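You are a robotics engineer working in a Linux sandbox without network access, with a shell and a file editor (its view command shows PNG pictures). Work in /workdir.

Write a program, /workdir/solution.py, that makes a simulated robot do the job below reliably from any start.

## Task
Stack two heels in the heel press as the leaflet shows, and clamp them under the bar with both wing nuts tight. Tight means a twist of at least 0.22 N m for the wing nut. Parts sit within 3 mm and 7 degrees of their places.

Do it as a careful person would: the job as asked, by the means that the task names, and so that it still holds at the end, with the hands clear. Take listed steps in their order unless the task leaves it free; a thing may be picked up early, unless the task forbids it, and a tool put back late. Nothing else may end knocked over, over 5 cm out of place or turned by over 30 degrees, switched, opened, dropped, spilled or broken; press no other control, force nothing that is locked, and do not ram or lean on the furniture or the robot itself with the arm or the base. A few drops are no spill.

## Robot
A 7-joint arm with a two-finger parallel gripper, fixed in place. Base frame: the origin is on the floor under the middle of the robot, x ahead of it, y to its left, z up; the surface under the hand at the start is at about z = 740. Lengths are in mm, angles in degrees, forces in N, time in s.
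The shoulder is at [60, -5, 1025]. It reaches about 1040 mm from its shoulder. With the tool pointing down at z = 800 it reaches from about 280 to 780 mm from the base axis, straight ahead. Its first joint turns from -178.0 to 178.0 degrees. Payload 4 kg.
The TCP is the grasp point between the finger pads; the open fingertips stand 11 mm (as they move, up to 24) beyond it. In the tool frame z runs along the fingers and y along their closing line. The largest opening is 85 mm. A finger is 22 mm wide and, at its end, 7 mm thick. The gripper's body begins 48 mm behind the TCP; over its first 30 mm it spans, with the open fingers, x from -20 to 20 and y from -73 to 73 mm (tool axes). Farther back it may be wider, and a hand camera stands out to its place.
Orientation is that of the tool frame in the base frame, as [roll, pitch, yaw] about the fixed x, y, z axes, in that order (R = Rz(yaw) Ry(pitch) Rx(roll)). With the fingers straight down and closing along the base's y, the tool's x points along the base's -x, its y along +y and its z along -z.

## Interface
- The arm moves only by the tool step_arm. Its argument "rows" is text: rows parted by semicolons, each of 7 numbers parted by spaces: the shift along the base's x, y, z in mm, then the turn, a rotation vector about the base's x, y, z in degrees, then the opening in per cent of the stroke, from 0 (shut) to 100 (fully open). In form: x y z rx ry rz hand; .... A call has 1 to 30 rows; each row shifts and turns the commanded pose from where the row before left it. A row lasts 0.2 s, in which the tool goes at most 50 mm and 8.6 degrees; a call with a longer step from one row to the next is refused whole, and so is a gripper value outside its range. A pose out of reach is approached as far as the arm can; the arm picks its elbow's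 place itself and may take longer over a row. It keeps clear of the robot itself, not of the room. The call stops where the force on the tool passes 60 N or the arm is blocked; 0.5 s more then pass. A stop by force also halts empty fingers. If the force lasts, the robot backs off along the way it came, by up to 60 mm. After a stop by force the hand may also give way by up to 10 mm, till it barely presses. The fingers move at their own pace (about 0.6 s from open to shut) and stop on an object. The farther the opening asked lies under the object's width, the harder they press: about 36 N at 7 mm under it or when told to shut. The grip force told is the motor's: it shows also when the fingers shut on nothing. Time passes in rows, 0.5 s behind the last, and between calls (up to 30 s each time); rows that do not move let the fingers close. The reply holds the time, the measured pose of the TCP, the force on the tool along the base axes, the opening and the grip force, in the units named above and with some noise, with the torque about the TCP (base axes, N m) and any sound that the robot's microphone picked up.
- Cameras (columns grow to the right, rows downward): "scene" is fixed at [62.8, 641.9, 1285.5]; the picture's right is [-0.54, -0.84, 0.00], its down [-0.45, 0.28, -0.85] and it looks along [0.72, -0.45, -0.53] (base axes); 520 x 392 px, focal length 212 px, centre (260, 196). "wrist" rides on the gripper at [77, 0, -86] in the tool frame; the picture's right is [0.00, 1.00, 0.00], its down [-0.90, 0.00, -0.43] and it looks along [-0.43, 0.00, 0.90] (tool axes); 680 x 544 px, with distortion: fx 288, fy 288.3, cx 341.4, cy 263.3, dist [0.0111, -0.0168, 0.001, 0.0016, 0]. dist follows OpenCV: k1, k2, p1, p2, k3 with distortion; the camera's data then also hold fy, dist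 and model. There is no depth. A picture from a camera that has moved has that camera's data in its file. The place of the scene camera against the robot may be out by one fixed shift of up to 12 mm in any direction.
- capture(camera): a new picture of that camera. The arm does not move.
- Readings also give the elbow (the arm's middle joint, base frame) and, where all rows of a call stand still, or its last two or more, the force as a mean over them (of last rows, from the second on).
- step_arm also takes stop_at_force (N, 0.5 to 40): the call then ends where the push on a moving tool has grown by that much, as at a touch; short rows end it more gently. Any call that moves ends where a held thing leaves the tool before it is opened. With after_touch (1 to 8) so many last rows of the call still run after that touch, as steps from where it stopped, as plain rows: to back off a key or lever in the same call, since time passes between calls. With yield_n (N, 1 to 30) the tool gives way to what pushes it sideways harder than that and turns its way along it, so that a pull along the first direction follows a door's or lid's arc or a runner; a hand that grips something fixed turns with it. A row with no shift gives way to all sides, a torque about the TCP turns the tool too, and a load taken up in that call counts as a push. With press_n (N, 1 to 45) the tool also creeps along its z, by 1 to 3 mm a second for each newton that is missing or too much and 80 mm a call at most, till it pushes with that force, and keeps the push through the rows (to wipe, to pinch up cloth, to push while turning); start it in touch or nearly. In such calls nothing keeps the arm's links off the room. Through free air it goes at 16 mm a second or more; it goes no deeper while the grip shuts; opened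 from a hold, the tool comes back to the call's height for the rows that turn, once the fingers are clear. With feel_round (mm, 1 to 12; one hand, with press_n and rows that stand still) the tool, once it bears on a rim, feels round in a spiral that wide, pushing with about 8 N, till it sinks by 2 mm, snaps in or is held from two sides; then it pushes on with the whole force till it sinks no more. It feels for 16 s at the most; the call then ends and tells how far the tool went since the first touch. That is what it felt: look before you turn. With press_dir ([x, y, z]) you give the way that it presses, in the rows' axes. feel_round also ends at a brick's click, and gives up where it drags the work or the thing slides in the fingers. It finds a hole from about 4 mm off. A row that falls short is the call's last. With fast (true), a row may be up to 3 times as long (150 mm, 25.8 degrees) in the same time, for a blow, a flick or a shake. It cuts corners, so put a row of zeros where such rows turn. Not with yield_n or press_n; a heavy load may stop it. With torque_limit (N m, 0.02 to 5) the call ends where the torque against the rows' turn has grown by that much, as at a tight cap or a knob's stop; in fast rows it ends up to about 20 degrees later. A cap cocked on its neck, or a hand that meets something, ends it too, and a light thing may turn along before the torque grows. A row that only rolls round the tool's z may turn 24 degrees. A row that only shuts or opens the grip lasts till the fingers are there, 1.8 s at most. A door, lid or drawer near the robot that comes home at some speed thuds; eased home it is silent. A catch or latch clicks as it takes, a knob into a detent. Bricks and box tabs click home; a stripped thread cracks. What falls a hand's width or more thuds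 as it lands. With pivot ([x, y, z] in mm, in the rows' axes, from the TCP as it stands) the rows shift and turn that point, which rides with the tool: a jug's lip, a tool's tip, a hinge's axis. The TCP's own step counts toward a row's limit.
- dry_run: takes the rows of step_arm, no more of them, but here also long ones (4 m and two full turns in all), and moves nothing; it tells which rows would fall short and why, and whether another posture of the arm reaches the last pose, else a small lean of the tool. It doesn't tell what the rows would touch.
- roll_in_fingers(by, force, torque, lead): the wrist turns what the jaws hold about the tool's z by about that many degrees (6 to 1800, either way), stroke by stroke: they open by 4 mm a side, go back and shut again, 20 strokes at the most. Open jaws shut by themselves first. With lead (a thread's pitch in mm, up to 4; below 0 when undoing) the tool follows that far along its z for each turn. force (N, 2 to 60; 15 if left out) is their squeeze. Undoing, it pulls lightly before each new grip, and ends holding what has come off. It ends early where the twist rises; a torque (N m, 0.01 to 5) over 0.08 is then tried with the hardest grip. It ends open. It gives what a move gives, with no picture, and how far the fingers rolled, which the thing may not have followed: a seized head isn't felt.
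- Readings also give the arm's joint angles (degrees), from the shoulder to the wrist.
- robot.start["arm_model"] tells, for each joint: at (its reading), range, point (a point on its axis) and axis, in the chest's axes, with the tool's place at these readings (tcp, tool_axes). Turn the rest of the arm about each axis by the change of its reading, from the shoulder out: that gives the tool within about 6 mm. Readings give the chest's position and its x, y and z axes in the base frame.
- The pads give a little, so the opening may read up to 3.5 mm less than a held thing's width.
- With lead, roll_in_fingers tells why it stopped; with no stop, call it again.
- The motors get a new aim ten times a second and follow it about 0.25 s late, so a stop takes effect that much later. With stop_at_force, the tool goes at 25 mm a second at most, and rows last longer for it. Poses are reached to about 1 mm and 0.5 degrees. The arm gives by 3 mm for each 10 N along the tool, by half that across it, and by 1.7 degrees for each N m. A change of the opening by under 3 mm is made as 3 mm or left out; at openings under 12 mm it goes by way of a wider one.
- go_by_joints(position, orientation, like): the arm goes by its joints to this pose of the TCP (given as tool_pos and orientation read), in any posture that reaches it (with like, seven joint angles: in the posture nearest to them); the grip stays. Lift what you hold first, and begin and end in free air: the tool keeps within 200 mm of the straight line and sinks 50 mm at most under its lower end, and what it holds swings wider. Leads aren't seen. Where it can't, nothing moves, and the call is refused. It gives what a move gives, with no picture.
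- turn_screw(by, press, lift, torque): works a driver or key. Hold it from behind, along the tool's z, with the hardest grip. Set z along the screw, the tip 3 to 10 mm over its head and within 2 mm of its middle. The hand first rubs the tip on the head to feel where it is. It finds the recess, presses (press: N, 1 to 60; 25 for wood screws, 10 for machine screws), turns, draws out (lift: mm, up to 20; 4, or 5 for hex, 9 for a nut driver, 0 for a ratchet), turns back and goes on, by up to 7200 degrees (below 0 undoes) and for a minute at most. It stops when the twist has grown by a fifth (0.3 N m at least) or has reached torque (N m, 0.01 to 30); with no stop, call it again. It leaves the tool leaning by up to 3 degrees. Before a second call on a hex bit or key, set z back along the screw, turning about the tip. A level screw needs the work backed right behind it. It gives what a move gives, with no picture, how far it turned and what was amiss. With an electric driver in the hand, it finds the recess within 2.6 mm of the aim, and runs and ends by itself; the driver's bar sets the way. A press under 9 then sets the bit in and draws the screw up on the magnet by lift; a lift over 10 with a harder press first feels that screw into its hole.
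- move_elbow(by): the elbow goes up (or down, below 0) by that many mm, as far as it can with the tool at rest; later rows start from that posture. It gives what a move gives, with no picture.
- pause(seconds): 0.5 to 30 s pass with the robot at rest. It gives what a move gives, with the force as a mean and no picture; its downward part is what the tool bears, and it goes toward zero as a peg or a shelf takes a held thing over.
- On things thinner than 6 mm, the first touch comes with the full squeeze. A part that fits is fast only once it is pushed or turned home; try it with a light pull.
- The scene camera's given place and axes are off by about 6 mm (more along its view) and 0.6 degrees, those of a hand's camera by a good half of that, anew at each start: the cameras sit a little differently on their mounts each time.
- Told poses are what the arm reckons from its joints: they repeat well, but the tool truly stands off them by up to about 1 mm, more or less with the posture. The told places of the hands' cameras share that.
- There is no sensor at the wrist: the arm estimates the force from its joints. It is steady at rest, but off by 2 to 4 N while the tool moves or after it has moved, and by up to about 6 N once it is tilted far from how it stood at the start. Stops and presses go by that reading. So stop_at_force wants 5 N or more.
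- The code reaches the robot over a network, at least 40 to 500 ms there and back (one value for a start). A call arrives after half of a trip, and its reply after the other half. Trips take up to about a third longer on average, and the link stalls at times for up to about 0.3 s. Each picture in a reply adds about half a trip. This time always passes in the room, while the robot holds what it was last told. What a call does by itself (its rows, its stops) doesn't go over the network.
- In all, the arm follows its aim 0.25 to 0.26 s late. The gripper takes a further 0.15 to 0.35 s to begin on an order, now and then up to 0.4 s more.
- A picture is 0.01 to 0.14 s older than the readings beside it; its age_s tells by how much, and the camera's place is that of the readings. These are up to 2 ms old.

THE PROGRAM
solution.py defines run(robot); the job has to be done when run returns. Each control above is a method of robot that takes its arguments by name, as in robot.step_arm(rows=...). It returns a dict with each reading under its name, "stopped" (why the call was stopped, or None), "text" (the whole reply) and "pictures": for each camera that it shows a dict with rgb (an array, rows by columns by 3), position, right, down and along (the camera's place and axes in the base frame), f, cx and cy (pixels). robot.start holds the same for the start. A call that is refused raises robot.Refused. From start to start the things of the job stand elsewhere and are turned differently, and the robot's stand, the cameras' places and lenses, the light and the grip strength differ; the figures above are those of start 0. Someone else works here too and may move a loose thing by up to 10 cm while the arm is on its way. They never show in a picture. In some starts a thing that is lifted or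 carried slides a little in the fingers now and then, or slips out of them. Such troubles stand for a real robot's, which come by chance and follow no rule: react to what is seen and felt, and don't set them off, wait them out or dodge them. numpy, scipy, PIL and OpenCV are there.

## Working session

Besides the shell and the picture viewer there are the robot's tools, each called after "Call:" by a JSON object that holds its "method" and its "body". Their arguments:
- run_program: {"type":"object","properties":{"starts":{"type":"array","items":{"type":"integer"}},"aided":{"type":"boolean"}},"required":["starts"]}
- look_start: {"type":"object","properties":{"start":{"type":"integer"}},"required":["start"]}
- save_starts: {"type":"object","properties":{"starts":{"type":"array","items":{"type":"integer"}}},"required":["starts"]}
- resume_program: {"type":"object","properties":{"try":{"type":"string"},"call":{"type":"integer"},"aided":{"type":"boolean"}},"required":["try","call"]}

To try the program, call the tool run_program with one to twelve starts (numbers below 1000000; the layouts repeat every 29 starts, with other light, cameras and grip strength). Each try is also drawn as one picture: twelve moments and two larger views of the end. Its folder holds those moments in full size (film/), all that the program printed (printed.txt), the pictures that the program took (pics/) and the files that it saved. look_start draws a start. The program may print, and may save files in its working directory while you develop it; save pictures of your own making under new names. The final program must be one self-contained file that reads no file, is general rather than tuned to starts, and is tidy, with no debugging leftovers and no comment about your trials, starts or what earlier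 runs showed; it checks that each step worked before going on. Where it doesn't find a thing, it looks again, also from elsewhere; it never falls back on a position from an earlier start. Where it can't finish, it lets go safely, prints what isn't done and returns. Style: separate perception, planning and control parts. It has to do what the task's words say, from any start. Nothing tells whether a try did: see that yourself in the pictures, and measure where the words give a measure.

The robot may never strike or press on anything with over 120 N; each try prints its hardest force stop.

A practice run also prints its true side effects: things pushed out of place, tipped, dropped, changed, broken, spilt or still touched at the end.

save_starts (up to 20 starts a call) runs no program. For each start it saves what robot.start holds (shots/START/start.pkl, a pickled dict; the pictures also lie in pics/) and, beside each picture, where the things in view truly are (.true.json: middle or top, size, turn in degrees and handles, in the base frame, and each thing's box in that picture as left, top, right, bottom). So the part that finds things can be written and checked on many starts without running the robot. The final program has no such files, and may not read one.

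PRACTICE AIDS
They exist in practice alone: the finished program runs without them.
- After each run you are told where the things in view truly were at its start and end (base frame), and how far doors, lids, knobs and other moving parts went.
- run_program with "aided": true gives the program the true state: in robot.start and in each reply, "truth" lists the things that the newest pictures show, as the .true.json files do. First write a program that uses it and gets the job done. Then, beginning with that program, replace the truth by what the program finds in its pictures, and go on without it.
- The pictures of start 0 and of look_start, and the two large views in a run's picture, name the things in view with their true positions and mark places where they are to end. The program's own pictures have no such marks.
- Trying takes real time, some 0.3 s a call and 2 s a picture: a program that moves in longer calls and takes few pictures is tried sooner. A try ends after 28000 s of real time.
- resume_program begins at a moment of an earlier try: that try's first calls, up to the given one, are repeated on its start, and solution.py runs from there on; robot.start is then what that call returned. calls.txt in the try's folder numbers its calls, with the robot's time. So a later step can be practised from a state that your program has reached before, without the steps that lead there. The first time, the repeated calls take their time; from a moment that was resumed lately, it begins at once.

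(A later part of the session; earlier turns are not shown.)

View /tmp/m.png

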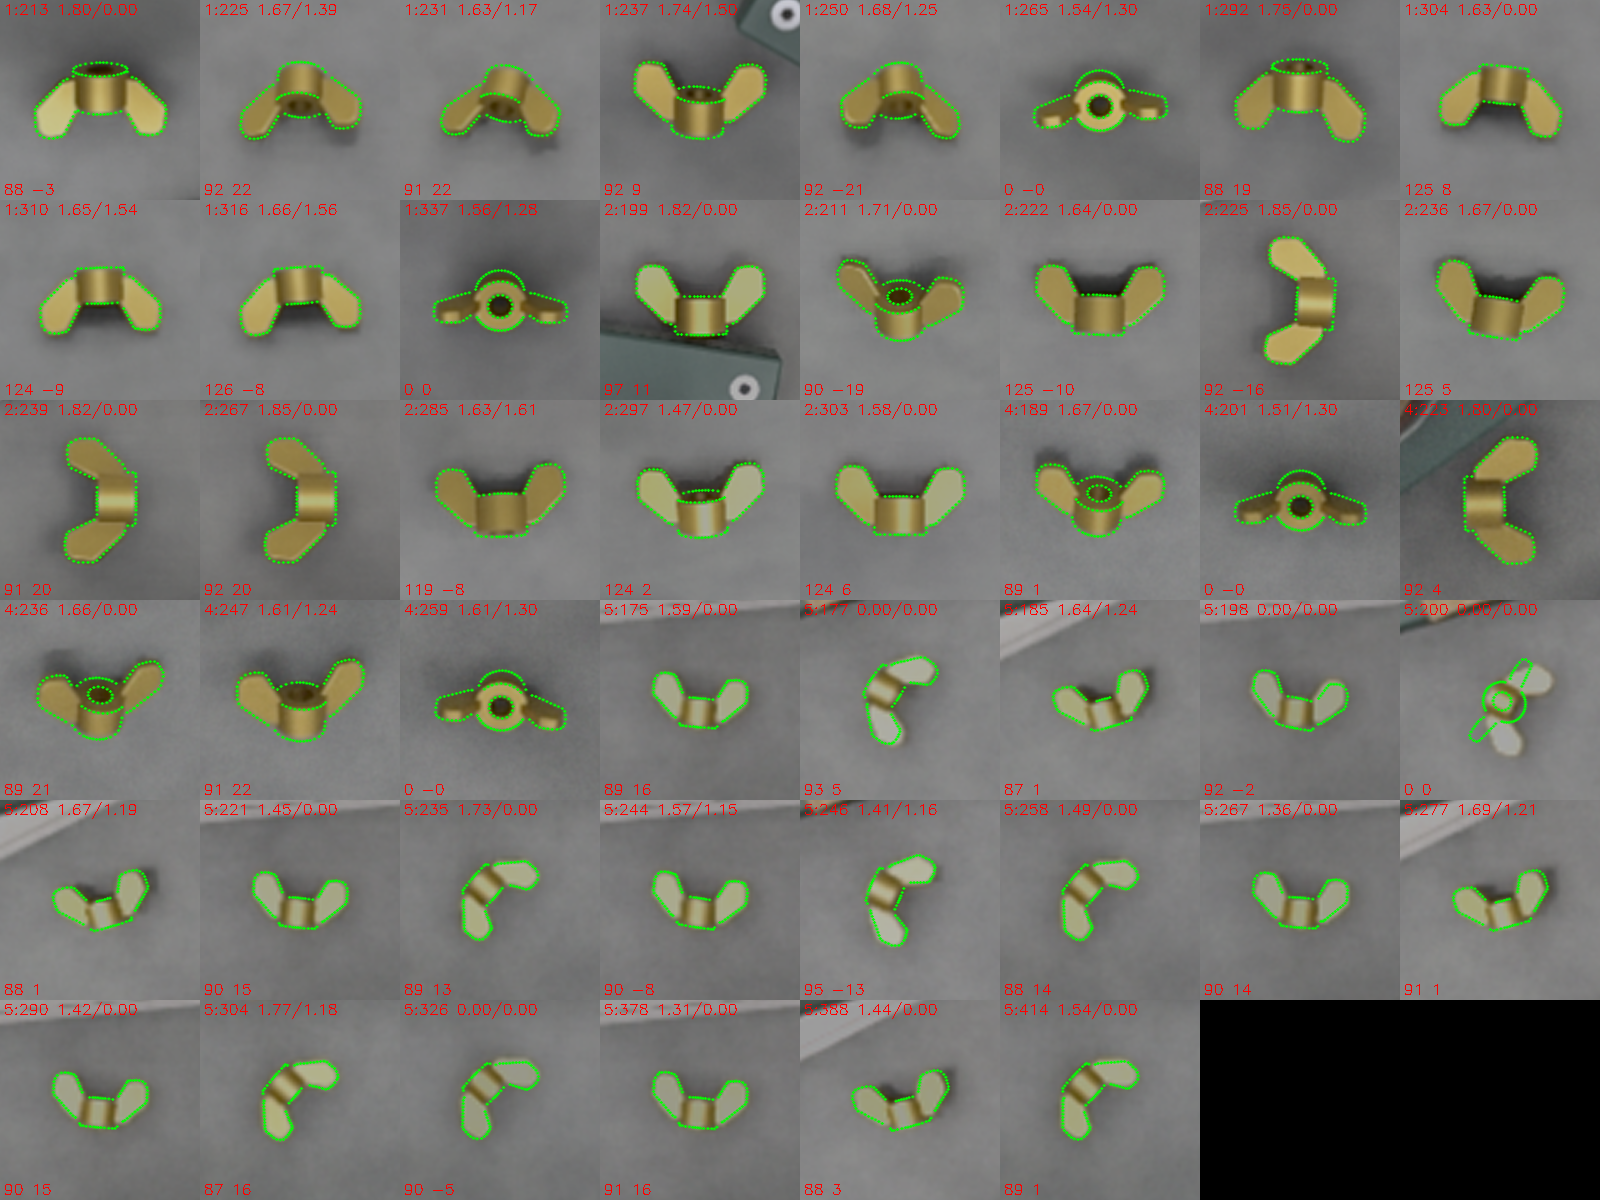

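```bash
cd /workdir; wc -l src/*.py dev/*.py; cat src/p0*.py
```

```text
   357 src/p0_models.py
   388 src/p1_perception.py
   362 src/p2_planning.py
   109 src/p3_control.py
   400 src/p4_job.py
    45 dev/ba.py
    20 dev/cam.py
     9 dev/ed.py
    34 dev/exp_nut.py
    15 dev/exp_nut2.py
    16 dev/exp_post.py
    19 dev/exp_survey.py
    28 dev/exp_tight.py
    20 dev/exp_touch.py
    32 dev/h.py
    99 dev/hooks.py
    25 dev/lib0.py
    57 dev/lib1.py
    17 dev/mont.py
    14 dev/t_cal.py
    20 dev/t_parts.py
    44 dev/t_plan.py
     9 dev/t_plate.py
  2139 total
"""Stack two heels in the heel press, lay the bar on them and tighten both wing nuts.

The file has five parts: models, perception, planning, control and the job itself.
Lengths are in mm, angles in degrees; poses are 4 x 4 matrices in the base frame.
"""
import functools
import itertools
from dataclasses import dataclass, replace

import cv2
import numpy as np
from scipy.optimize import least_squares
from scipy.spatial import cKDTree
from scipy.spatial.transform import Rotation


# ======================================================================================
# Models: poses, the hand, the press and the parts
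# ======================================================================================

class Trouble(Exception):
    """A step did not work; the message says what was seen or felt."""


def shift(x=0.0, y=0.0, z=0.0):
    pose = np.eye(4)
    pose[:3, 3] = x, y, z
    return pose


def turn(x=0.0, y=0.0, z=0.0):
    """The pose of a rotation vector."""
    pose = np.eye(4)
    pose[:3, :3] = cv2.Rodrigues(np.radians([x, y, z], dtype=float))[0]
    return pose


def nudge(six):
    """The pose of three shifts and a rotation vector."""
    return shift(*six[:3]) @ turn(*six[3:])


def inverse(pose):
    return np.linalg.inv(pose)


def apply(pose, points):
    return np.asarray(points, float) @ pose[:3, :3].T + pose[:3, 3]


def difference(start, goal):
    """Shift and rotation vector, along the base axes, that lead from one pose to another."""
    rotation = Rotation.from_matrix(goal[:3, :3] @ start[:3, :3].T)
    return np.r_[goal[:3, 3] - start[:3, 3], rotation.as_rotvec(degrees=True)]


def stepped(pose, row):
    """A pose after a shift and a turn along the base axes; the reverse of difference."""
    return shift(*(pose[:3, 3] + row[:3])) @ turn(*row[3:]) @ shift(*-pose[:3, 3]) @ pose


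def distance(a, b):
    return float(np.linalg.norm(a[:3, 3] - b[:3, 3]))


def wrap(angle):
    return (angle + 180.0) % 360.0 - 180.0


def yaw_of(pose):
    """The direction of a pose's x axis, judged by its y axis, which stays level under a tilt."""
    return float(np.degrees(np.arctan2(-pose[0, 1], pose[1, 1])))


def slant_of(pose):
    """The angle between a pose's z axis and the vertical."""
    return float(np.degrees(np.arccos(np.clip(pose[2, 2], -1, 1))))


def level(x, y, z, yaw):
    return shift(x, y, z) @ turn(z=yaw)


def raised(pose, height):
    return shift(z=height) @ pose


def at_height(pose, z):
    return raised(pose, z - pose[2, 3])


DOWN = turn(x=180)


def tool_pose(point, heading, tilt=0.0):
    """Fingers down, the camera on the side of heading; a tilt swings the fingers to that side."""
    return level(*point, heading) @ turn(y=-tilt) @ DOWN


BENCH_Z = 740.0
SHOULDER = np.array([60.0, 0.0, 1025.0])
STROKE = 85.0


def fingertip_z(opening):
    """How far the fingertips stand beyond the TCP; they swing forward as they shut."""
    return np.sqrt(57.15 ** 2 - (opening / 2 - 4.9) ** 2) - 32.5


@functools.lru_cache(maxsize=None)
def hand_boxes(opening):
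    """Boxes (lower and upper corners, tool frame) that enclose the hand; fingers first."""
    y, tip = opening / 2, fingertip_z(opening)
    finger = [((-11, y, tip - 38), (11, y + 7, tip)),
              ((-9, y + 7, tip - 38), (9, y + 12, tip - 7)),
              ((-14, y + 1, tip - 57), (14, y + 18, tip - 37)),
              ((-14, y + 18, tip - 62), (14, y + 31, tip - 44)),
              ((-20, 0.4 * y + 4, tip - 80), (20, 0.5 * y + 52, tip - 57)),
              ((-20, 30, -92), (20, 71, tip - 80))]
    mirrored = [((lo[0], -hi[1], lo[2]), (hi[0], -lo[1], hi[2])) for lo, hi in finger]
    body = [((-20, -42, -100), (20, 42, -48)),
            ((-42, -42, -330), (42, 42, -100)),
            ((-53, -19, -120), (-20, 19, -82)),
            ((38, -46, -172), (86, 46, -138)),
            ((38, -22, -122), (103, 22, -82))]
    return np.array(finger + mirrored + body, float)


def circle(centre, radius, count):
    """Points on a level circle, and their outward normals."""
    angle = (np.arange(count) + 0.5) * 2 * np.pi / count
    normals = np.c_[np.cos(angle), np.sin(angle), np.zeros(count)]
    return np.add(centre, radius * normals), normals


def along_polygon(corners, spacing):
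    """Evenly spaced points on an anticlockwise level polygon, and their outward normals."""
    corners = np.asarray(corners, float)
    sides = np.roll(corners, -1, 0) - corners
    lengths = np.linalg.norm(sides, axis=1)
    ends = np.cumsum(lengths)
    count = int(ends[-1] / spacing)
    run = (np.arange(count) + 0.5) * ends[-1] / count
    side = np.searchsorted(ends, run)
    ahead = sides[side] / lengths[side, None]
    points = corners[side] + ahead * (run - ends[side] + lengths[side])[:, None]
    return np.c_[points, np.zeros(count)], np.c_[ahead[:, 1], -ahead[:, 0], np.zeros(count)]


def rectangle(half_x, half_y):
    return np.array([(half_x, -half_y), (half_x, half_y), (-half_x, half_y), (-half_x, -half_y)], float)


def heel_outline(width, margin=0.0):
    """A heel's outline about the middle of its two pin holes; x points to its round back."""
    radius, corner = width / 2 + margin, width / 2 - 1.5 + margin
    angle = np.radians(np.linspace(-90, 90, 37))
    back = np.c_[width / 2 - 19 + radius * np.cos(angle), radius * np.sin(angle)]
    across = np.linspace(1, -1, 13)
    return np.r_[back, np.c_[-18 - margin - 2 * across ** 2, corner * across]]


# The press, about the middle of its plate's top; x points away from its lettering.
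PLATE = rectangle(54, 134)
PLATE_HEIGHT = 16.0
SCREWS = [(x, y, 0.5) for x in (-43, 43) for y in (-124, 124)]
HEEL_PLACES = (46.0, -46.0)
PIN_HOLES = (10.0, -10.0)
PIN_HEIGHT = 40.7
STUD_X, STUD_PLACES, STUD_HEIGHT = 3.0, (108.0, -108.0), 63.3
LEAD = 1.25
CAUGHT_DEPTH = 3.0  # How far a nut sits down its stud once the thread has caught.

# The leaflet is a tent card: half its width, half its depth and its height.
LEAFLET = (210.0, 96.5, 265.0)

# Picture channels. A model edge names the one that falls from its inside to its outside;
# the last two stand for a step either way in brightness or in warmth.
BRIGHT, WARM, DARK, ANY_LIGHT, ANY_WARMTH = range(5)


@dataclass
class Edges:
    """Points on a thing's edges; seen from the camera, the inside lies left of each tangent."""
    points: np.ndarray
    tangents: np.ndarray
    channels: np.ndarray
    weights: np.ndarray

    @staticmethod
    def flat(points, normals, channels, weight=1.0):
        ones = np.ones(len(points))
        return Edges(points, np.cross((0, 0, 1), normals), (channels * ones).astype(int), weight * ones)

    @staticmethod
    def join(*groups):
        return Edges(*(np.concatenate(columns) for columns in zip(*(vars(group).values() for group in groups))))

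    def only(self, chosen):
        return Edges(*(column[chosen] for column in vars(self).values()))


def press_edges(_eye):
    """The screws' sockets and both sides of the printed heel outlines."""
    groups = [Edges.flat(*circle(screw, 1.9, 12), DARK, 2.0) for screw in SCREWS]
    for y in HEEL_PLACES:
        points, normals = along_polygon(heel_outline(58, 1.9) + (0, y), 5.0)
        groups.append(Edges.flat(points + 0.9 * normals, normals, BRIGHT, 0.3))
        groups.append(Edges.flat(points - 0.9 * normals, normals, DARK, 0.3))
    return Edges.join(*groups)


def leaflet_edges(_eye):
    """The foot and the sides of the leaflet's front face, about the middle of its foot."""
    half, depth, height = LEAFLET
    slope = np.hypot(depth, height)
    points, normals = along_polygon(rectangle(slope / 2, half) + (slope / 2, 0), 12.0)
    face = turn(y=-np.degrees(np.arctan2(height, depth)))
    edges = Edges.flat(points, normals, BRIGHT).only(points[:, 0] < 0.7 * slope)
    return Edges(apply(face, edges.points), apply(face, edges.tangents), edges.channels, edges.weights)


@dataclass
class Pinch:
    """A place on a part for the pads: the middle between them, the turn of their line from y, and their gap.

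    With doubt, it holds less surely; only some pinches leave the fingers room in the press.
    """
    point: tuple
    yaw: float
    width: float
    doubt: float = 0.0
    fits_press: bool = False


class Slab:
    """A flat part; its frame lies in its underside."""

    def __init__(self, name, colour, outline, thickness, holes, hole_radius, pinches):
        self.name, self.colour, self.outline, self.thickness = name, colour, outline, thickness
        self.holes, self.hole_radius, self.pinches = holes, hole_radius, pinches
        self.rim, self.normals = along_polygon(outline, 5.0 if colour == "metal" else 2.5)
        self.middle = np.r_[(outline.min(0) + outline.max(0)) / 2, thickness / 2]
        self.rests = [np.eye(4)]
        self.hull = np.r_[self.rim, self.rim + (0, 0, thickness)]

    def faces(self):
        """Point sets whose pictures make up the part's patch of colour."""
        return [np.c_[self.outline, np.full(len(self.outline), self.thickness)]]

    def edges(self, eye):
        top = self.rim + (0, 0, self.thickness)
        wall = ((eye - top) * self.normals).sum(1) * self.thickness / max(eye[2], 30.0)
        if self.colour == "black":
            rim = Edges.flat(np.where(wall[:, None] > 0, self.rim, top), self.normals, DARK, np.where(wall > 0, 0.6, 1))
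        elif self.colour == "metal":
            rim = Edges.flat(top, self.normals, ANY_LIGHT)
        else:
            rim = Edges.flat(top, self.normals, np.where(wall > 1, BRIGHT, WARM), np.where(abs(wall) < 1, 0.5, 1))
        return Edges.join(rim, *(Edges.flat(*circle((0, y, self.thickness), self.hole_radius, 16), DARK, 2.0)
                                 for y in self.holes))


class WingNut:
    """Its frame lies in its foot, with z along the thread and y along the wings."""
    name, colour = "wing nut", "brass"
    RADIUS, LENGTH, SPAN, TIP_Z = 8.5, 12.0, 42.0, 15.5
    WING = [(7.0, 3.0), (11.0, 3.3), (20.9, 12.5), (21.0, 18.5), (19.2, 21.4), (16.0, 22.0), (12.2, 21.3), (7.0, 11.0)]
    middle = np.array([0, 0, 11.0])
    LYING, UPRIGHT = shift(z=RADIUS) @ turn(y=90), np.eye(4)
    ON_WINGS = shift(z=13.9) @ turn(y=125)
    rests = [LYING, LYING @ turn(z=19), LYING @ turn(z=-19), ON_WINGS, UPRIGHT]
    pinches = [Pinch((0, 0, TIP_Z), 0, SPAN, 0, True), Pinch((0, 0, TIP_Z), 180, SPAN, 0, True)]
    lying_pinches = [Pinch((0, 0, z), yaw, 42.0, 2) for z in (10, 21) for yaw in (0, 180)]
    lying_pinches += [Pinch((0, 0, 10), yaw, 20.0, 4) for yaw in (90, -90)]

    def __init__(self):
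        hub = np.concatenate([circle((0, 0, z), self.RADIUS, 24)[0] for z in (0, self.LENGTH)])
        wing = np.array([(x, y, z) for x in (-1.6, 1.6) for y, z in self.WING])
        self.pieces = [hub, wing, wing * (1, -1, 1)]
        self.hull = np.concatenate(self.pieces)

    def faces(self):
        return [piece[cv2.convexHull(piece[:, axes].astype(np.float32), returnPoints=False).ravel()]
                for piece in self.pieces for axes in ([0, 1], [1, 2], [0, 2])]

    def silhouette(self, eye):
        facing = np.linalg.inv(Rotation.align_vectors([eye - self.middle], [(0, 0, 1)])[0].as_matrix())

        def flatten(points):
            local = (points - eye) @ facing.T
            return (local[:, :2] * 100 / -local[:, 2:]).astype(np.float32)

        rings = [piece[cv2.convexHull(flatten(piece), returnPoints=False).ravel()] for piece in self.pieces]
        points, tangents = [], []
        for ring in rings:
            others = [flatten(other) for other in rings if other is not ring]
            for a, b in zip(ring, np.roll(ring, -1, 0)):
                count = int(np.linalg.norm(np.diff(flatten(np.array([a, b])), axis=0)) * np.linalg.norm(eye) / 150 + 0.6)
                along = a + np.outer((np.arange(count) + 0.5) / max(count, 1), b - a)
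                for point, flat in zip(along, flatten(along).tolist()):
                    if all(cv2.pointPolygonTest(other, flat, True) < -0.3 for other in others):
                        points.append(point)
                        tangents.append((b - a) / np.linalg.norm(b - a))
        return Edges(np.array(points), np.array(tangents), np.full(len(points), WARM), np.ones(len(points)))

    def edges(self, eye):
        """The silhouette, and the rim and the bore of that end of the hub which faces the eye."""
        centre = np.array([0, 0, self.LENGTH * (eye[2] > 0)])
        toward = (eye - centre) / np.linalg.norm(eye - centre)
        rim, normals = circle(centre, self.RADIUS, 36)
        inner = (normals @ toward > 0.25) & (np.abs(rim[:, 0]) > 3) & (abs(toward[2]) > 0.15)
        bore = Edges.flat(*circle(centre, 4.0, 16), ANY_LIGHT).only(slice(16 * (abs(toward[2]) > 0.6)))
        return Edges.join(self.silhouette(eye), Edges.flat(rim, normals, ANY_LIGHT).only(inner), bore)


def heel_layer(name, colour, width, thickness, holes):
    """Between the press's studs the fingers have room only at a heel's breast and back, not at its sides."""
    radius, z = width / 2, thickness - 2.5
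    pinches = [Pinch((radius - 19.5, 0, z), yaw, width + 1, 0, True) for yaw in (90, -90)]
    pinches += [Pinch((radius - 23, 0, z), yaw, width) for yaw in (0, 180)]
    for side in (1, -1):
        corner = np.array([-radius - 1, side * (radius - 1.5)])
        length = np.linalg.norm(corner)
        middle = (radius - 19, 0) + corner * (length - radius) / (2 * length)
        across = np.degrees(np.arctan2(corner[1], corner[0]))
        pinches += [Pinch((*middle, z), across + yaw, length + radius, 3) for yaw in (90, -90)]
    return Slab(name, colour, heel_outline(width), thickness, holes, 2.5, pinches)


LIFTS = [heel_layer(f"{size} heel lift", colour, width, 9.0, PIN_HOLES)
         for size, colour, width in (("largest", "brown", 58), ("large", "tan", 54),
                                     ("medium", "brown", 50), ("small", "tan", 46))]
TIP = heel_layer("rubber heel tip", "black", 44, 8.0, ())
BAR = Slab("press bar", "metal", rectangle(14, 124), 12.0, STUD_PLACES, 4.8,
           [Pinch((0, side * y, 8), side * 90, 28, abs(y - 13) / 6, y > 0)
            for y in (13, 28, -5, -25) for side in (1, -1)])
NUT = WingNut()
LAYERS = LIFTS + [TIP]
KINDS = LAYERS + [BAR, NUT]

# The leaflet's steps: each part, and whether it goes on the left (0) or the right (1) of the press.
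STEPS = [(kind, side) for kind in KINDS for side in ((0,) if kind is BAR else (0, 1))]


@dataclass(eq=False)
class Part:
    kind: object
    pose: np.ndarray

    @property
    def middle(self):
        return apply(self.pose, self.kind.middle)

    @property
    def lying(self):
        return self.kind is NUT and slant_of(self.pose) > 45
```

```bash
cd /workdir; cat src/p1*.py
```

```text
# ======================================================================================
# Perception
# ======================================================================================

def hidden_by_hand(eye, points, opening, margin):
    """Which points the hand hides from an eye, all in the tool frame."""
    boxes = hand_boxes(round(opening))[:-1]
    rays = (points - eye)[:, None, :]
    rays = np.where(np.abs(rays) < 1e-9, 1e-9, rays)
    a, b = (boxes[:, 0] - margin - eye) / rays, (boxes[:, 1] + margin - eye) / rays
    enter, leave = np.minimum(a, b).max(2), np.maximum(a, b).min(2)
    return ((enter < leave) & (enter < 1) & (leave > 0)).any(1)


def told_camera(picture):
    pose = shift(*picture["position"])
    pose[:3, :3] = Rotation.from_matrix(np.array([picture["right"], picture["down"], picture["along"]]).T).as_matrix()
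    return pose


class View:
    """A picture of the wrist camera, with the camera's pose and the hand's state."""

    def __init__(self, picture, tool, opening, mount):
        self.told, self.tool, self.opening = told_camera(picture), tool, opening
        self.focal = np.array([picture["f"], picture.get("fy", picture["f"])])
        self.centre = np.array([picture["cx"], picture["cy"]])
        self.distortion = picture.get("dist", np.zeros(5))
        self.rgb = np.asarray(picture["rgb"], np.float32)
        self.remount(mount)
        self.free = self._free_pixels()
        gains = self._balance()
        self.rgb = np.minimum(self.rgb * gains, 255 * gains.min())
        red, green, blue = np.moveaxis(cv2.GaussianBlur(self.rgb, (0, 0), 0.7), -1, 0)
        light = (red + green + blue) / 3
        self.channels = np.dstack([light, 2 * (red - blue), -light])

    def remount(self, mount):
        """Set the camera's error on its mount: a pose in the camera's told frame."""
        self.camera = self.told @ mount
        self.eye = self.camera[:3, 3]

    def _free_pixels(self):
        rows, columns = self.rgb.shape[:2]
        u, v = np.meshgrid(np.arange(2, columns, 4), np.arange(2, rows, 4))
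        rays = np.c_[(np.c_[u.ravel(), v.ravel()] - self.centre) / self.focal, np.ones(u.size)]
        camera = inverse(self.tool) @ self.camera
        hidden = hidden_by_hand(camera[:3, 3], apply(camera, 400 * rays), self.opening, 3.0)
        free = (~hidden).reshape(u.shape).astype(np.uint8)
        return cv2.resize(free, (columns, rows), interpolation=cv2.INTER_NEAREST)

    def _balance(self):
        """Gains that make the bench, the commonest greyish surface, a neutral grey of 1."""
        pixels = self.rgb[self.free > 0][::7] + 1
        spread = np.log(pixels.max(1) / pixels.min(1))
        greyish = pixels[(spread < 0.3) & (pixels.mean(1) > 0.8 * np.median(pixels.mean(1)))]
        return (1 / np.median(greyish if len(greyish) > 200 else pixels, axis=0)).astype(np.float32)

    def project(self, points):
        local = (np.asarray(points, float) - self.eye) @ self.camera[:3, :3]
        depth = np.maximum(local[..., 2], 1e-3)
        x, y = np.clip(local[..., 0] / depth, -1.7, 1.7), np.clip(local[..., 1] / depth, -1.7, 1.7)
        k1, k2, p1, p2, k3 = self.distortion
        r2 = x * x + y * y
        gain = 1 + np.minimum(r2, 2.9) * (k1 + np.minimum(r2, 2.9) * (k2 + np.minimum(r2, 2.9) * k3))
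        bent = [x * gain + 2 * p1 * x * y + p2 * (r2 + 2 * x * x), y * gain + p1 * (r2 + 2 * y * y) + 2 * p2 * x * y]
        return np.stack(bent, -1) * self.focal + self.centre

    def sees(self, points, margin=1.0):
        """Which points lie in the picture and are not behind the hand."""
        u, v = self.project(points).T
        inside = (u > 4) & (v > 4) & (u < self.rgb.shape[1] - 5) & (v < self.rgb.shape[0] - 5)
        back = inverse(self.tool)
        return inside & ~hidden_by_hand(apply(back, self.eye), apply(back, points), self.opening, margin)


class Sheet:
    """A view redrawn to scale on a plane: columns run along the plane's x, rows along its y."""

    def __init__(self, view, plane, half_x, half_y, step):
        self.plane, self.step = plane, step
        x, y = np.meshgrid(np.arange(-half_x, half_x + step / 2, step), np.arange(-half_y, half_y + step / 2, step))
        self.corner = np.array([x[0, 0], y[0, 0]])
        self.points = apply(plane, np.stack([x, y, 0 * x], -1))
        pixels = view.project(self.points).astype(np.float32)
        self.rgb = cv2.remap(view.rgb, pixels, None, cv2.INTER_LINEAR, borderMode=cv2.BORDER_REPLICATE)
        self.seen = cv2.remap(view.free, pixels, None, cv2.INTER_NEAREST) > 0

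    def pose_at(self, column, row, yaw=0.0):
        return self.plane @ level(*(self.corner + self.step * np.array([column, row])), 0, yaw)


def plate_candidates(view):
    """Poses of green patches that may be the press, those most like its plate first."""
    sheet = Sheet(view, shift(*view.eye[:2], BENCH_Z + PLATE_HEIGHT), 600, 600, 2.5)
    red, green, blue = np.moveaxis(cv2.GaussianBlur(sheet.rgb, (0, 0), 1.0) + 0.02, -1, 0)
    found = []
    for tint in (1.05, 1.1, 1.18):
        mask = ((green > tint * red) & (green > 0.98 * blue) & (green > 0.2) & sheet.seen).astype(np.uint8)
        mask = cv2.morphologyEx(mask, cv2.MORPH_CLOSE, np.ones((5, 5)))
        mask = cv2.morphologyEx(mask, cv2.MORPH_OPEN, np.ones((3, 3)))
        for contour in cv2.findContours(mask, cv2.RETR_EXTERNAL, cv2.CHAIN_APPROX_SIMPLE)[0]:
            if cv2.contourArea(contour) * sheet.step ** 2 > 3000:
                centre, sides, angle = cv2.minAreaRect(contour)
                unlike = np.abs(np.sort(sides) * sheet.step - 2 * PLATE[1]).sum()
                found.append((unlike, sheet.pose_at(*centre, angle + 90 * (sides[0] > sides[1]))))
    return [pose for _, pose in sorted(found, key=lambda item: item[0])]


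@dataclass
class Fit:
    """A model's pose, and the share of its visible edges that the picture bears out."""
    pose: np.ndarray
    support: float
    seen: float


def trace_edges(view, pose, edges, reach):
    """Search across the edges' pictures for the steps that they cause.

    Returns the visible edges, the steps' pixels, the directions of search and which steps were found.
    """
    edges = edges.only(view.sees(apply(pose, edges.points)))
    if len(edges.points) < 6:
        return edges.only(slice(0)), np.zeros((0, 2)), np.zeros((0, 2)), np.zeros(0, bool)
    pixels = view.project(apply(pose, edges.points))
    ahead = view.project(apply(pose, edges.points + 0.2 * edges.tangents)) - pixels
    ahead /= np.linalg.norm(ahead, axis=1, keepdims=True) + 1e-9
    across = np.c_[-ahead[:, 1], ahead[:, 0]]
    reach = max(1.6, reach * view.focal[0] / np.linalg.norm(apply(pose, edges.points.mean(0)) - view.eye))
    offsets = np.arange(-np.ceil(2 * reach) - 3, np.ceil(2 * reach) + 4) / 2
    lines = pixels[:, None] + offsets[:, None] * across[:, None]
    profiles = sum(cv2.remap(view.channels, (lines + side * ahead[:, None]).astype(np.float32), None, cv2.INTER_CUBIC)
                   for side in (-0.8, 0, 0.8)) / 3
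    rows = np.arange(len(pixels))
    profiles = profiles[rows, :, edges.channels % 3]
    fall = profiles[:, :-4] + profiles[:, 1:-3] - profiles[:, 3:-1] - profiles[:, 4:]
    fall = np.where(edges.channels[:, None] >= ANY_LIGHT, np.abs(fall), fall)
    before, at, after = fall[:, :-2], fall[:, 1:-1], fall[:, 2:]
    peaks = np.where((at >= before) & (at > after) & (at > 0.07), np.sqrt(np.abs(at)), 0)
    best = (peaks * np.exp(-0.5 * (offsets[3:-3] / reach) ** 2)).argmax(1)
    before, at, after = before[rows, best], at[rows, best], after[rows, best]
    fine = np.clip(0.25 * (after - before) / np.maximum(2 * at - before - after, 1e-6), -0.25, 0.25)
    return edges, pixels + (offsets[3:-3][best] + fine)[:, None] * across, across, peaks[rows, best] > 0


def misfit(view, pose, trace):
    """How many pixels each model edge lies from its step in the picture."""
    edges, pixels, across, found = trace
    return ((view.project(apply(pose, edges.points)) - pixels) * across).sum(1) * found


def softened(errors, weights, scale):
    """Residuals whose squares grow only slowly beyond the scale, so that false steps count little."""
    return np.sign(errors) * np.sqrt(weights * np.log1p((errors / scale) ** 2)) * scale / 0.5


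def fit_model(views, model, pose, spread, reaches=(4, 2.5, 1.5, 1), pivot=None):
    """Fit a model's edges to some pictures. The spread tells how far the pose may shift and turn, about a pivot."""
    pivot = shift(*pose[:3, 3]) if pivot is None else pivot
    spread, local = np.array(spread, float), inverse(pivot) @ pose
    change = np.zeros(6)
    for reach in reaches:
        models = [model(apply(inverse(pose), view.eye)) for view in views]
        traces = [trace_edges(view, pose, edges, reach) for view, edges in zip(views, models)]

        def residuals(change):
            trial = pivot @ nudge(change * spread) @ local
            return np.concatenate([softened(misfit(view, trial, trace), trace[0].weights, 0.3 + 0.3 * reach)
                                   for view, trace in zip(views, traces)] + [change])

        change = least_squares(residuals, change, max_nfev=12, xtol=1e-4).x
        pose = pivot @ nudge(change * spread) @ local
    weights = np.concatenate([trace[0].weights for trace in traces])
    borne = np.concatenate([trace[3] & (np.abs(misfit(view, pose, trace)) < 1) for view, trace in zip(views, traces)])
    return Fit(pose, float(weights @ borne / (weights.sum() + 1e-9)), len(weights) / sum(len(each.points) for each in models))


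def fit_press(view, guess):
    """The press's pose from a rough one, whichever way round it stands."""
    fits = [fit_model([view], press_edges, guess @ level(x, y, 0, yaw), (10, 10, 4, 0.3, 0.3, 3), (6, 4, 2.5, 1.5))
            for yaw in (0, 180) for x, y in ((0, 0), (-7, 0), (7, 0), (0, 7), (0, -7))]
    best = max(fits, key=lambda fit: fit.support * min(1, 2 * fit.seen))
    return Fit(level(*best.pose[:3, 3], yaw_of(best.pose)), best.support, best.seen)


def calibrate(views, press):
    """Solve for the camera's error on its mount and the press's pose, from views in different directions."""
    fits = [fit_press_near(view, press) for view in views]
    good = [(view, fit) for view, fit in zip(views, fits) if fit.support > 0.6 and fit.seen > 0.5]
    if len(good) < 4:
        raise Trouble("the press was not seen well enough to calibrate the camera")
    traces = [trace_edges(view, fit.pose, press_edges(None), 1) for view, fit in good]
    spread = np.array([4, 4, 4, 0.5, 0.5, 0.5, 20, 20, 1, 5])

    def unpack(change):
        change = change * spread
        return nudge(change[:6]), level(*(press[:2, 3] + change[6:8]), BENCH_Z + PLATE_HEIGHT + change[8],
                                        yaw_of(press) + change[9])

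    def residuals(change):
        mount, pose = unpack(change)
        errors = []
        for (view, _), trace in zip(good, traces):
            view.remount(mount)
            errors.append(softened(misfit(view, pose, trace), trace[0].weights / 20, 1.0))
        return np.concatenate(errors + [change])

    return unpack(least_squares(residuals, np.zeros(10)).x)


def fit_press_near(view, press):
    fits = [fit_model([view], press_edges, press @ shift(x, y), (6, 6, 4, 0.6, 0.6, 1), (5, 3, 2, 1.5, 1))
            for x, y in ((0, 0), (-4, -4), (4, 4), (-4, 4), (4, -4))]
    return max(fits, key=lambda fit: fit.support)


def find_leaflet(views, press):
    """The pose of the middle of the leaflet's foot: a long, straight step from the bench up to white."""
    best, guess = 0.0, None
    for yaw in np.arange(-45, 46, 1.5):
        plane = at_height(press, BENCH_Z) @ level(200, 0, 0, yaw)
        total, count = 0, 0
        for view in views:
            sheet = Sheet(view, plane, 150, 510, 3.0)
            light = sheet.rgb.min(2)
            ratio = np.minimum(light[:, 6:], light[:, 4:-2]) / (np.maximum(light[:, :-6], light[:, 2:-4]) + 0.05)
            seen = sheet.seen[:, 6:] & sheet.seen[:, :-6]
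            total, count = total + np.clip(5 * (ratio - 1), 0, 1) * seen, count + seen
        step = (total / np.maximum(count, 1)).astype(np.float32)
        length = int(2 * LEAFLET[0] / sheet.step)
        score = cv2.blur(step, (1, length)) * 1.8 - cv2.blur(step, (1, length + 40)) * 0.8 * (length + 40) / length
        row, column = np.unravel_index(score.argmax(), score.shape)
        if score[row, column] > best:
            best, guess = score[row, column], sheet.pose_at(column + 3, row)
    if best < 0.4:
        return None
    fits = [fit_model([view], leaflet_edges, guess, (5, 20, 0.01, 0.01, 0.01, 1), (25, 12, 6, 3)) for view in views]
    return max(fits, key=lambda fit: fit.support * fit.seen).pose


def colour_mask(sheet, colour):
    """The sheet's pixels that have a part's colour."""
    red, green, blue = np.moveaxis(cv2.GaussianBlur(sheet.rgb, (0, 0), 0.7) + 0.01, -1, 0)
    light = (red + green + blue) / 3
    ruddy, golden = (red - green) / (red + green), (green - blue) / (green + blue)
    size = int(55 / sheet.step) | 1
    around = cv2.blur(cv2.morphologyEx(light, cv2.MORPH_CLOSE, np.ones((size, size))), (9, 9))
    return sheet.seen & {
        "brown": (ruddy > 0.12) & (golden < 0.2) & (golden > 0.02) & (light < 0.95),
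        "tan": (ruddy > -0.02) & (ruddy < 0.15) & (golden > 0.08) & (golden < 0.25) & (light > 0.6 * around),
        "brass": (golden > 0.21) & (ruddy > -0.03) | (golden > 0.06) & (np.abs(ruddy) < 0.04) & (light > 1.15),
        "black": (light < 0.62 * around) & (np.abs(ruddy) < 0.07) & (np.abs(golden) < 0.1) & (light > 0.1),
    }[colour]


def patch_of(kind, pose, eye, height, step, half):
    """A picture of a part's patch of colour on the level plane at a height, centred under its middle."""
    patch = np.zeros((2 * half + 1,) * 2, np.uint8)
    for face in kind.faces():
        rays = apply(pose, face) - eye
        points = eye[:2] + rays[:, :2] * (height - eye[2]) / rays[:, 2:] - apply(pose, kind.middle)[:2]
        cv2.fillPoly(patch, [np.round((points / step + half) * 16).astype(np.int32)], 1, shift=4)
    return patch


def resting(kind, rest, point, yaw, floor):
    """The pose of a part that rests on the floor in a given way, with its middle over a point."""
    return level(point[0], point[1], floor, yaw) @ shift(*-apply(rest, kind.middle)[:2]) @ rest


def match_patches(view, kind, near, floor):
    """Poses near a point at which a part's shape covers its colour, and little of it lies around."""
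    step, half, height = 1.25, 32, floor + 9
    sheet = Sheet(view, shift(near[0], near[1], height), 85, 85, step)
    mask = colour_mask(sheet, kind.colour).astype(np.float32)
    guesses = []
    for rest in kind.rests:
        best, angle = -1.0, 0.0
        for yaw in range(0, 360, 8):
            patch = patch_of(kind, resting(kind, rest, near, yaw, floor), view.eye, height, step, half)
            ring = cv2.dilate(patch, np.ones((7, 7))) - patch
            score = cv2.filter2D(mask, -1, np.float32(patch / patch.sum() - ring / ring.sum()),
                                 borderType=cv2.BORDER_CONSTANT)
            best, angle = np.maximum(best, score), np.where(score > best, yaw, angle)
        peaks = (best >= cv2.dilate(np.float32(best), np.ones((25, 25))) - 1e-6) & (best > 0.45)
        for row, column in zip(*np.nonzero(peaks)):
            point = sheet.points[row, column]
            guesses.append((best[row, column], resting(kind, rest, point, angle[row, column], floor)))
    return guesses


def bar_guesses(sheet):
    """Poses of the bar at pairs of dark spots that lie as far apart as its holes."""
    light = np.log(sheet.rgb.mean(2) + 0.1)
    size = int(18 / sheet.step) | 1
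    depth = cv2.GaussianBlur(cv2.morphologyEx(light, cv2.MORPH_BLACKHAT, np.ones((size, size))), (0, 0), 2.5 / sheet.step)
    spots = (depth >= cv2.dilate(depth, np.ones((size, size)))) & (depth > 0.3) & sheet.seen
    around = cv2.morphologyEx(sheet.rgb.min(2), cv2.MORPH_CLOSE, np.ones((size, size)))
    for a, b in itertools.combinations(sheet.points[spots & (around > 0.6)], 2):
        if abs(np.linalg.norm(a - b) - 2 * STUD_PLACES[0]) < 6:
            yield level(*(a + b)[:2] / 2, a[2] - BAR.thickness, np.degrees(np.arctan2(*(a - b)[1::-1])) + 90)


def fit_resting(view, part):
    """The pose of a part that rests about where it is thought to; a lying nut may have rolled."""
    kind, pivot = part.kind, level(*part.middle, yaw_of(part.pose))
    spread = (5, 5, 0.6, 8, 3, 10) if part.lying else (5, 5, 0.3, 0.1, 0.1, 10)
    best = None
    for yaw in (0,) if kind is BAR else (0, 18, -18):
        fit = fit_model([view], kind.edges, pivot @ turn(z=yaw) @ inverse(pivot) @ part.pose, spread, pivot=pivot)
        if best is None or fit.support > best.support:
            best = fit
        if not 0.35 < best.support < 0.85:
            break
    return best


def fit_stacked(view, part):
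    """The pose of a flat part in the press, where things of any colour may lie beneath it."""
    def outline(eye):
        edges = part.kind.edges(eye).only(slice(len(part.kind.rim)))
        edges.channels[edges.channels == WARM] = ANY_WARMTH
        return edges

    return fit_model([view], outline, part.pose, (2, 2, 0.3, 0.1, 0.1, 3), (3, 2, 1.5, 1))


def rate_guess(view, part, match):
    """Fit a part from a guess whose patch of colour matches to some degree; returns its merit and its pose.

    From above, a nut on its wings looks like one on its side, which is the commoner rest.
    """
    fit = fit_resting(view, part)
    sound = fit.support > (0.58 if part.kind is NUT else 0.68) and fit.seen > 0.75 and match + fit.support > 1.3
    return sound * (match + fit.support - 0.17 * (slant_of(fit.pose) > 110)), Part(part.kind, fit.pose)


def find_again(view, part, floor):
    """The present pose of a part that should be about where it was, or None; a nut may rest in another way."""
    if part.kind is not NUT:
        fit = fit_resting(view, part)
        return fit.pose if fit.support > 0.65 else None
    guesses = [(match, Part(NUT, pose)) for match, pose in match_patches(view, NUT, part.middle, floor)]
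    rated = [rate_guess(view, guess, match) for match, guess in guesses if np.linalg.norm(guess.middle - part.middle) < 20]
    merit, found = max(rated, key=lambda item: item[0], default=(0, None))
    return found.pose if merit else None


def find_parts(view, kinds, allowed, floor):
    """The loose parts of some kinds that a view shows, the best first; allowed tells where to look for them."""
    span = 1.3 * (view.eye[2] - floor)
    sheet = Sheet(view, shift(*view.eye[:2], floor + 9), span, span, span / 330)
    candidates = []
    for colour in sorted({kind.colour for kind in kinds} - {"metal"}):
        mask = cv2.morphologyEx(colour_mask(sheet, colour).astype(np.uint8), cv2.MORPH_OPEN, np.ones((3, 3)))
        _, _, stats, centres = cv2.connectedComponentsWithStats(mask)
        for area, centre in zip(stats[1:, cv2.CC_STAT_AREA] * sheet.step ** 2, centres[1:]):
            near = sheet.pose_at(*centre)[:3, 3]
            if (60 < area < 1500 if colour == "brass" else 900 < area < 9000) and allowed(near):
                candidates += [(score, Part(kind, guess)) for kind in kinds if kind.colour == colour
                               for score, guess in match_patches(view, kind, near, floor)]
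    if BAR in kinds:
        sheet = Sheet(view, raised(sheet.plane, 3), span, span, sheet.step)
        candidates += [(0.8, Part(BAR, guess)) for guess in bar_guesses(sheet)
                       if all(allowed(end) for end in apply(guess, [(0, y, 12) for y in STUD_PLACES]))]
    rated = [rate_guess(view, part, match) for match, part in candidates if allowed(part.middle)]
    found = []
    for merit, part in sorted(rated, key=lambda item: -item[0]):
        if merit and all(np.linalg.norm(part.middle - other.middle) > 18 for other in found):
            found.append(part)
    return found


def fit_held(view, kind, expected, pinch):
    """The pose of a part in the fingers. Rubber is squashed; if the part has slid, a freer fit is borne out better."""
    pivot = shift(*(apply(expected, pinch.point) - view.tool[:3, 3])) @ view.tool
    jaws = level(*pinch.point, pinch.yaw)
    squash = jaws @ np.diag([1, min(1, view.opening / pinch.width) if kind is TIP else 1, 1, 1]) @ inverse(jaws)
    firm = (2, 1, 0.5, 0.2, 0.3, 2) if kind is NUT else (2, 1, 0.5, 0.4, 1.5, 2)
    best = fit_model([view], kind.edges, expected @ squash, firm, pivot=pivot)
    for slide in (0, -5):
        fit = fit_model([view], kind.edges, raised(expected @ squash, slide), (4, 1, 3, 1, 6, 3), pivot=raised(pivot, slide))
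        if fit.support > best.support + 0.07:
            best = fit
    return Fit(best.pose @ inverse(squash), best.support, best.seen)
```

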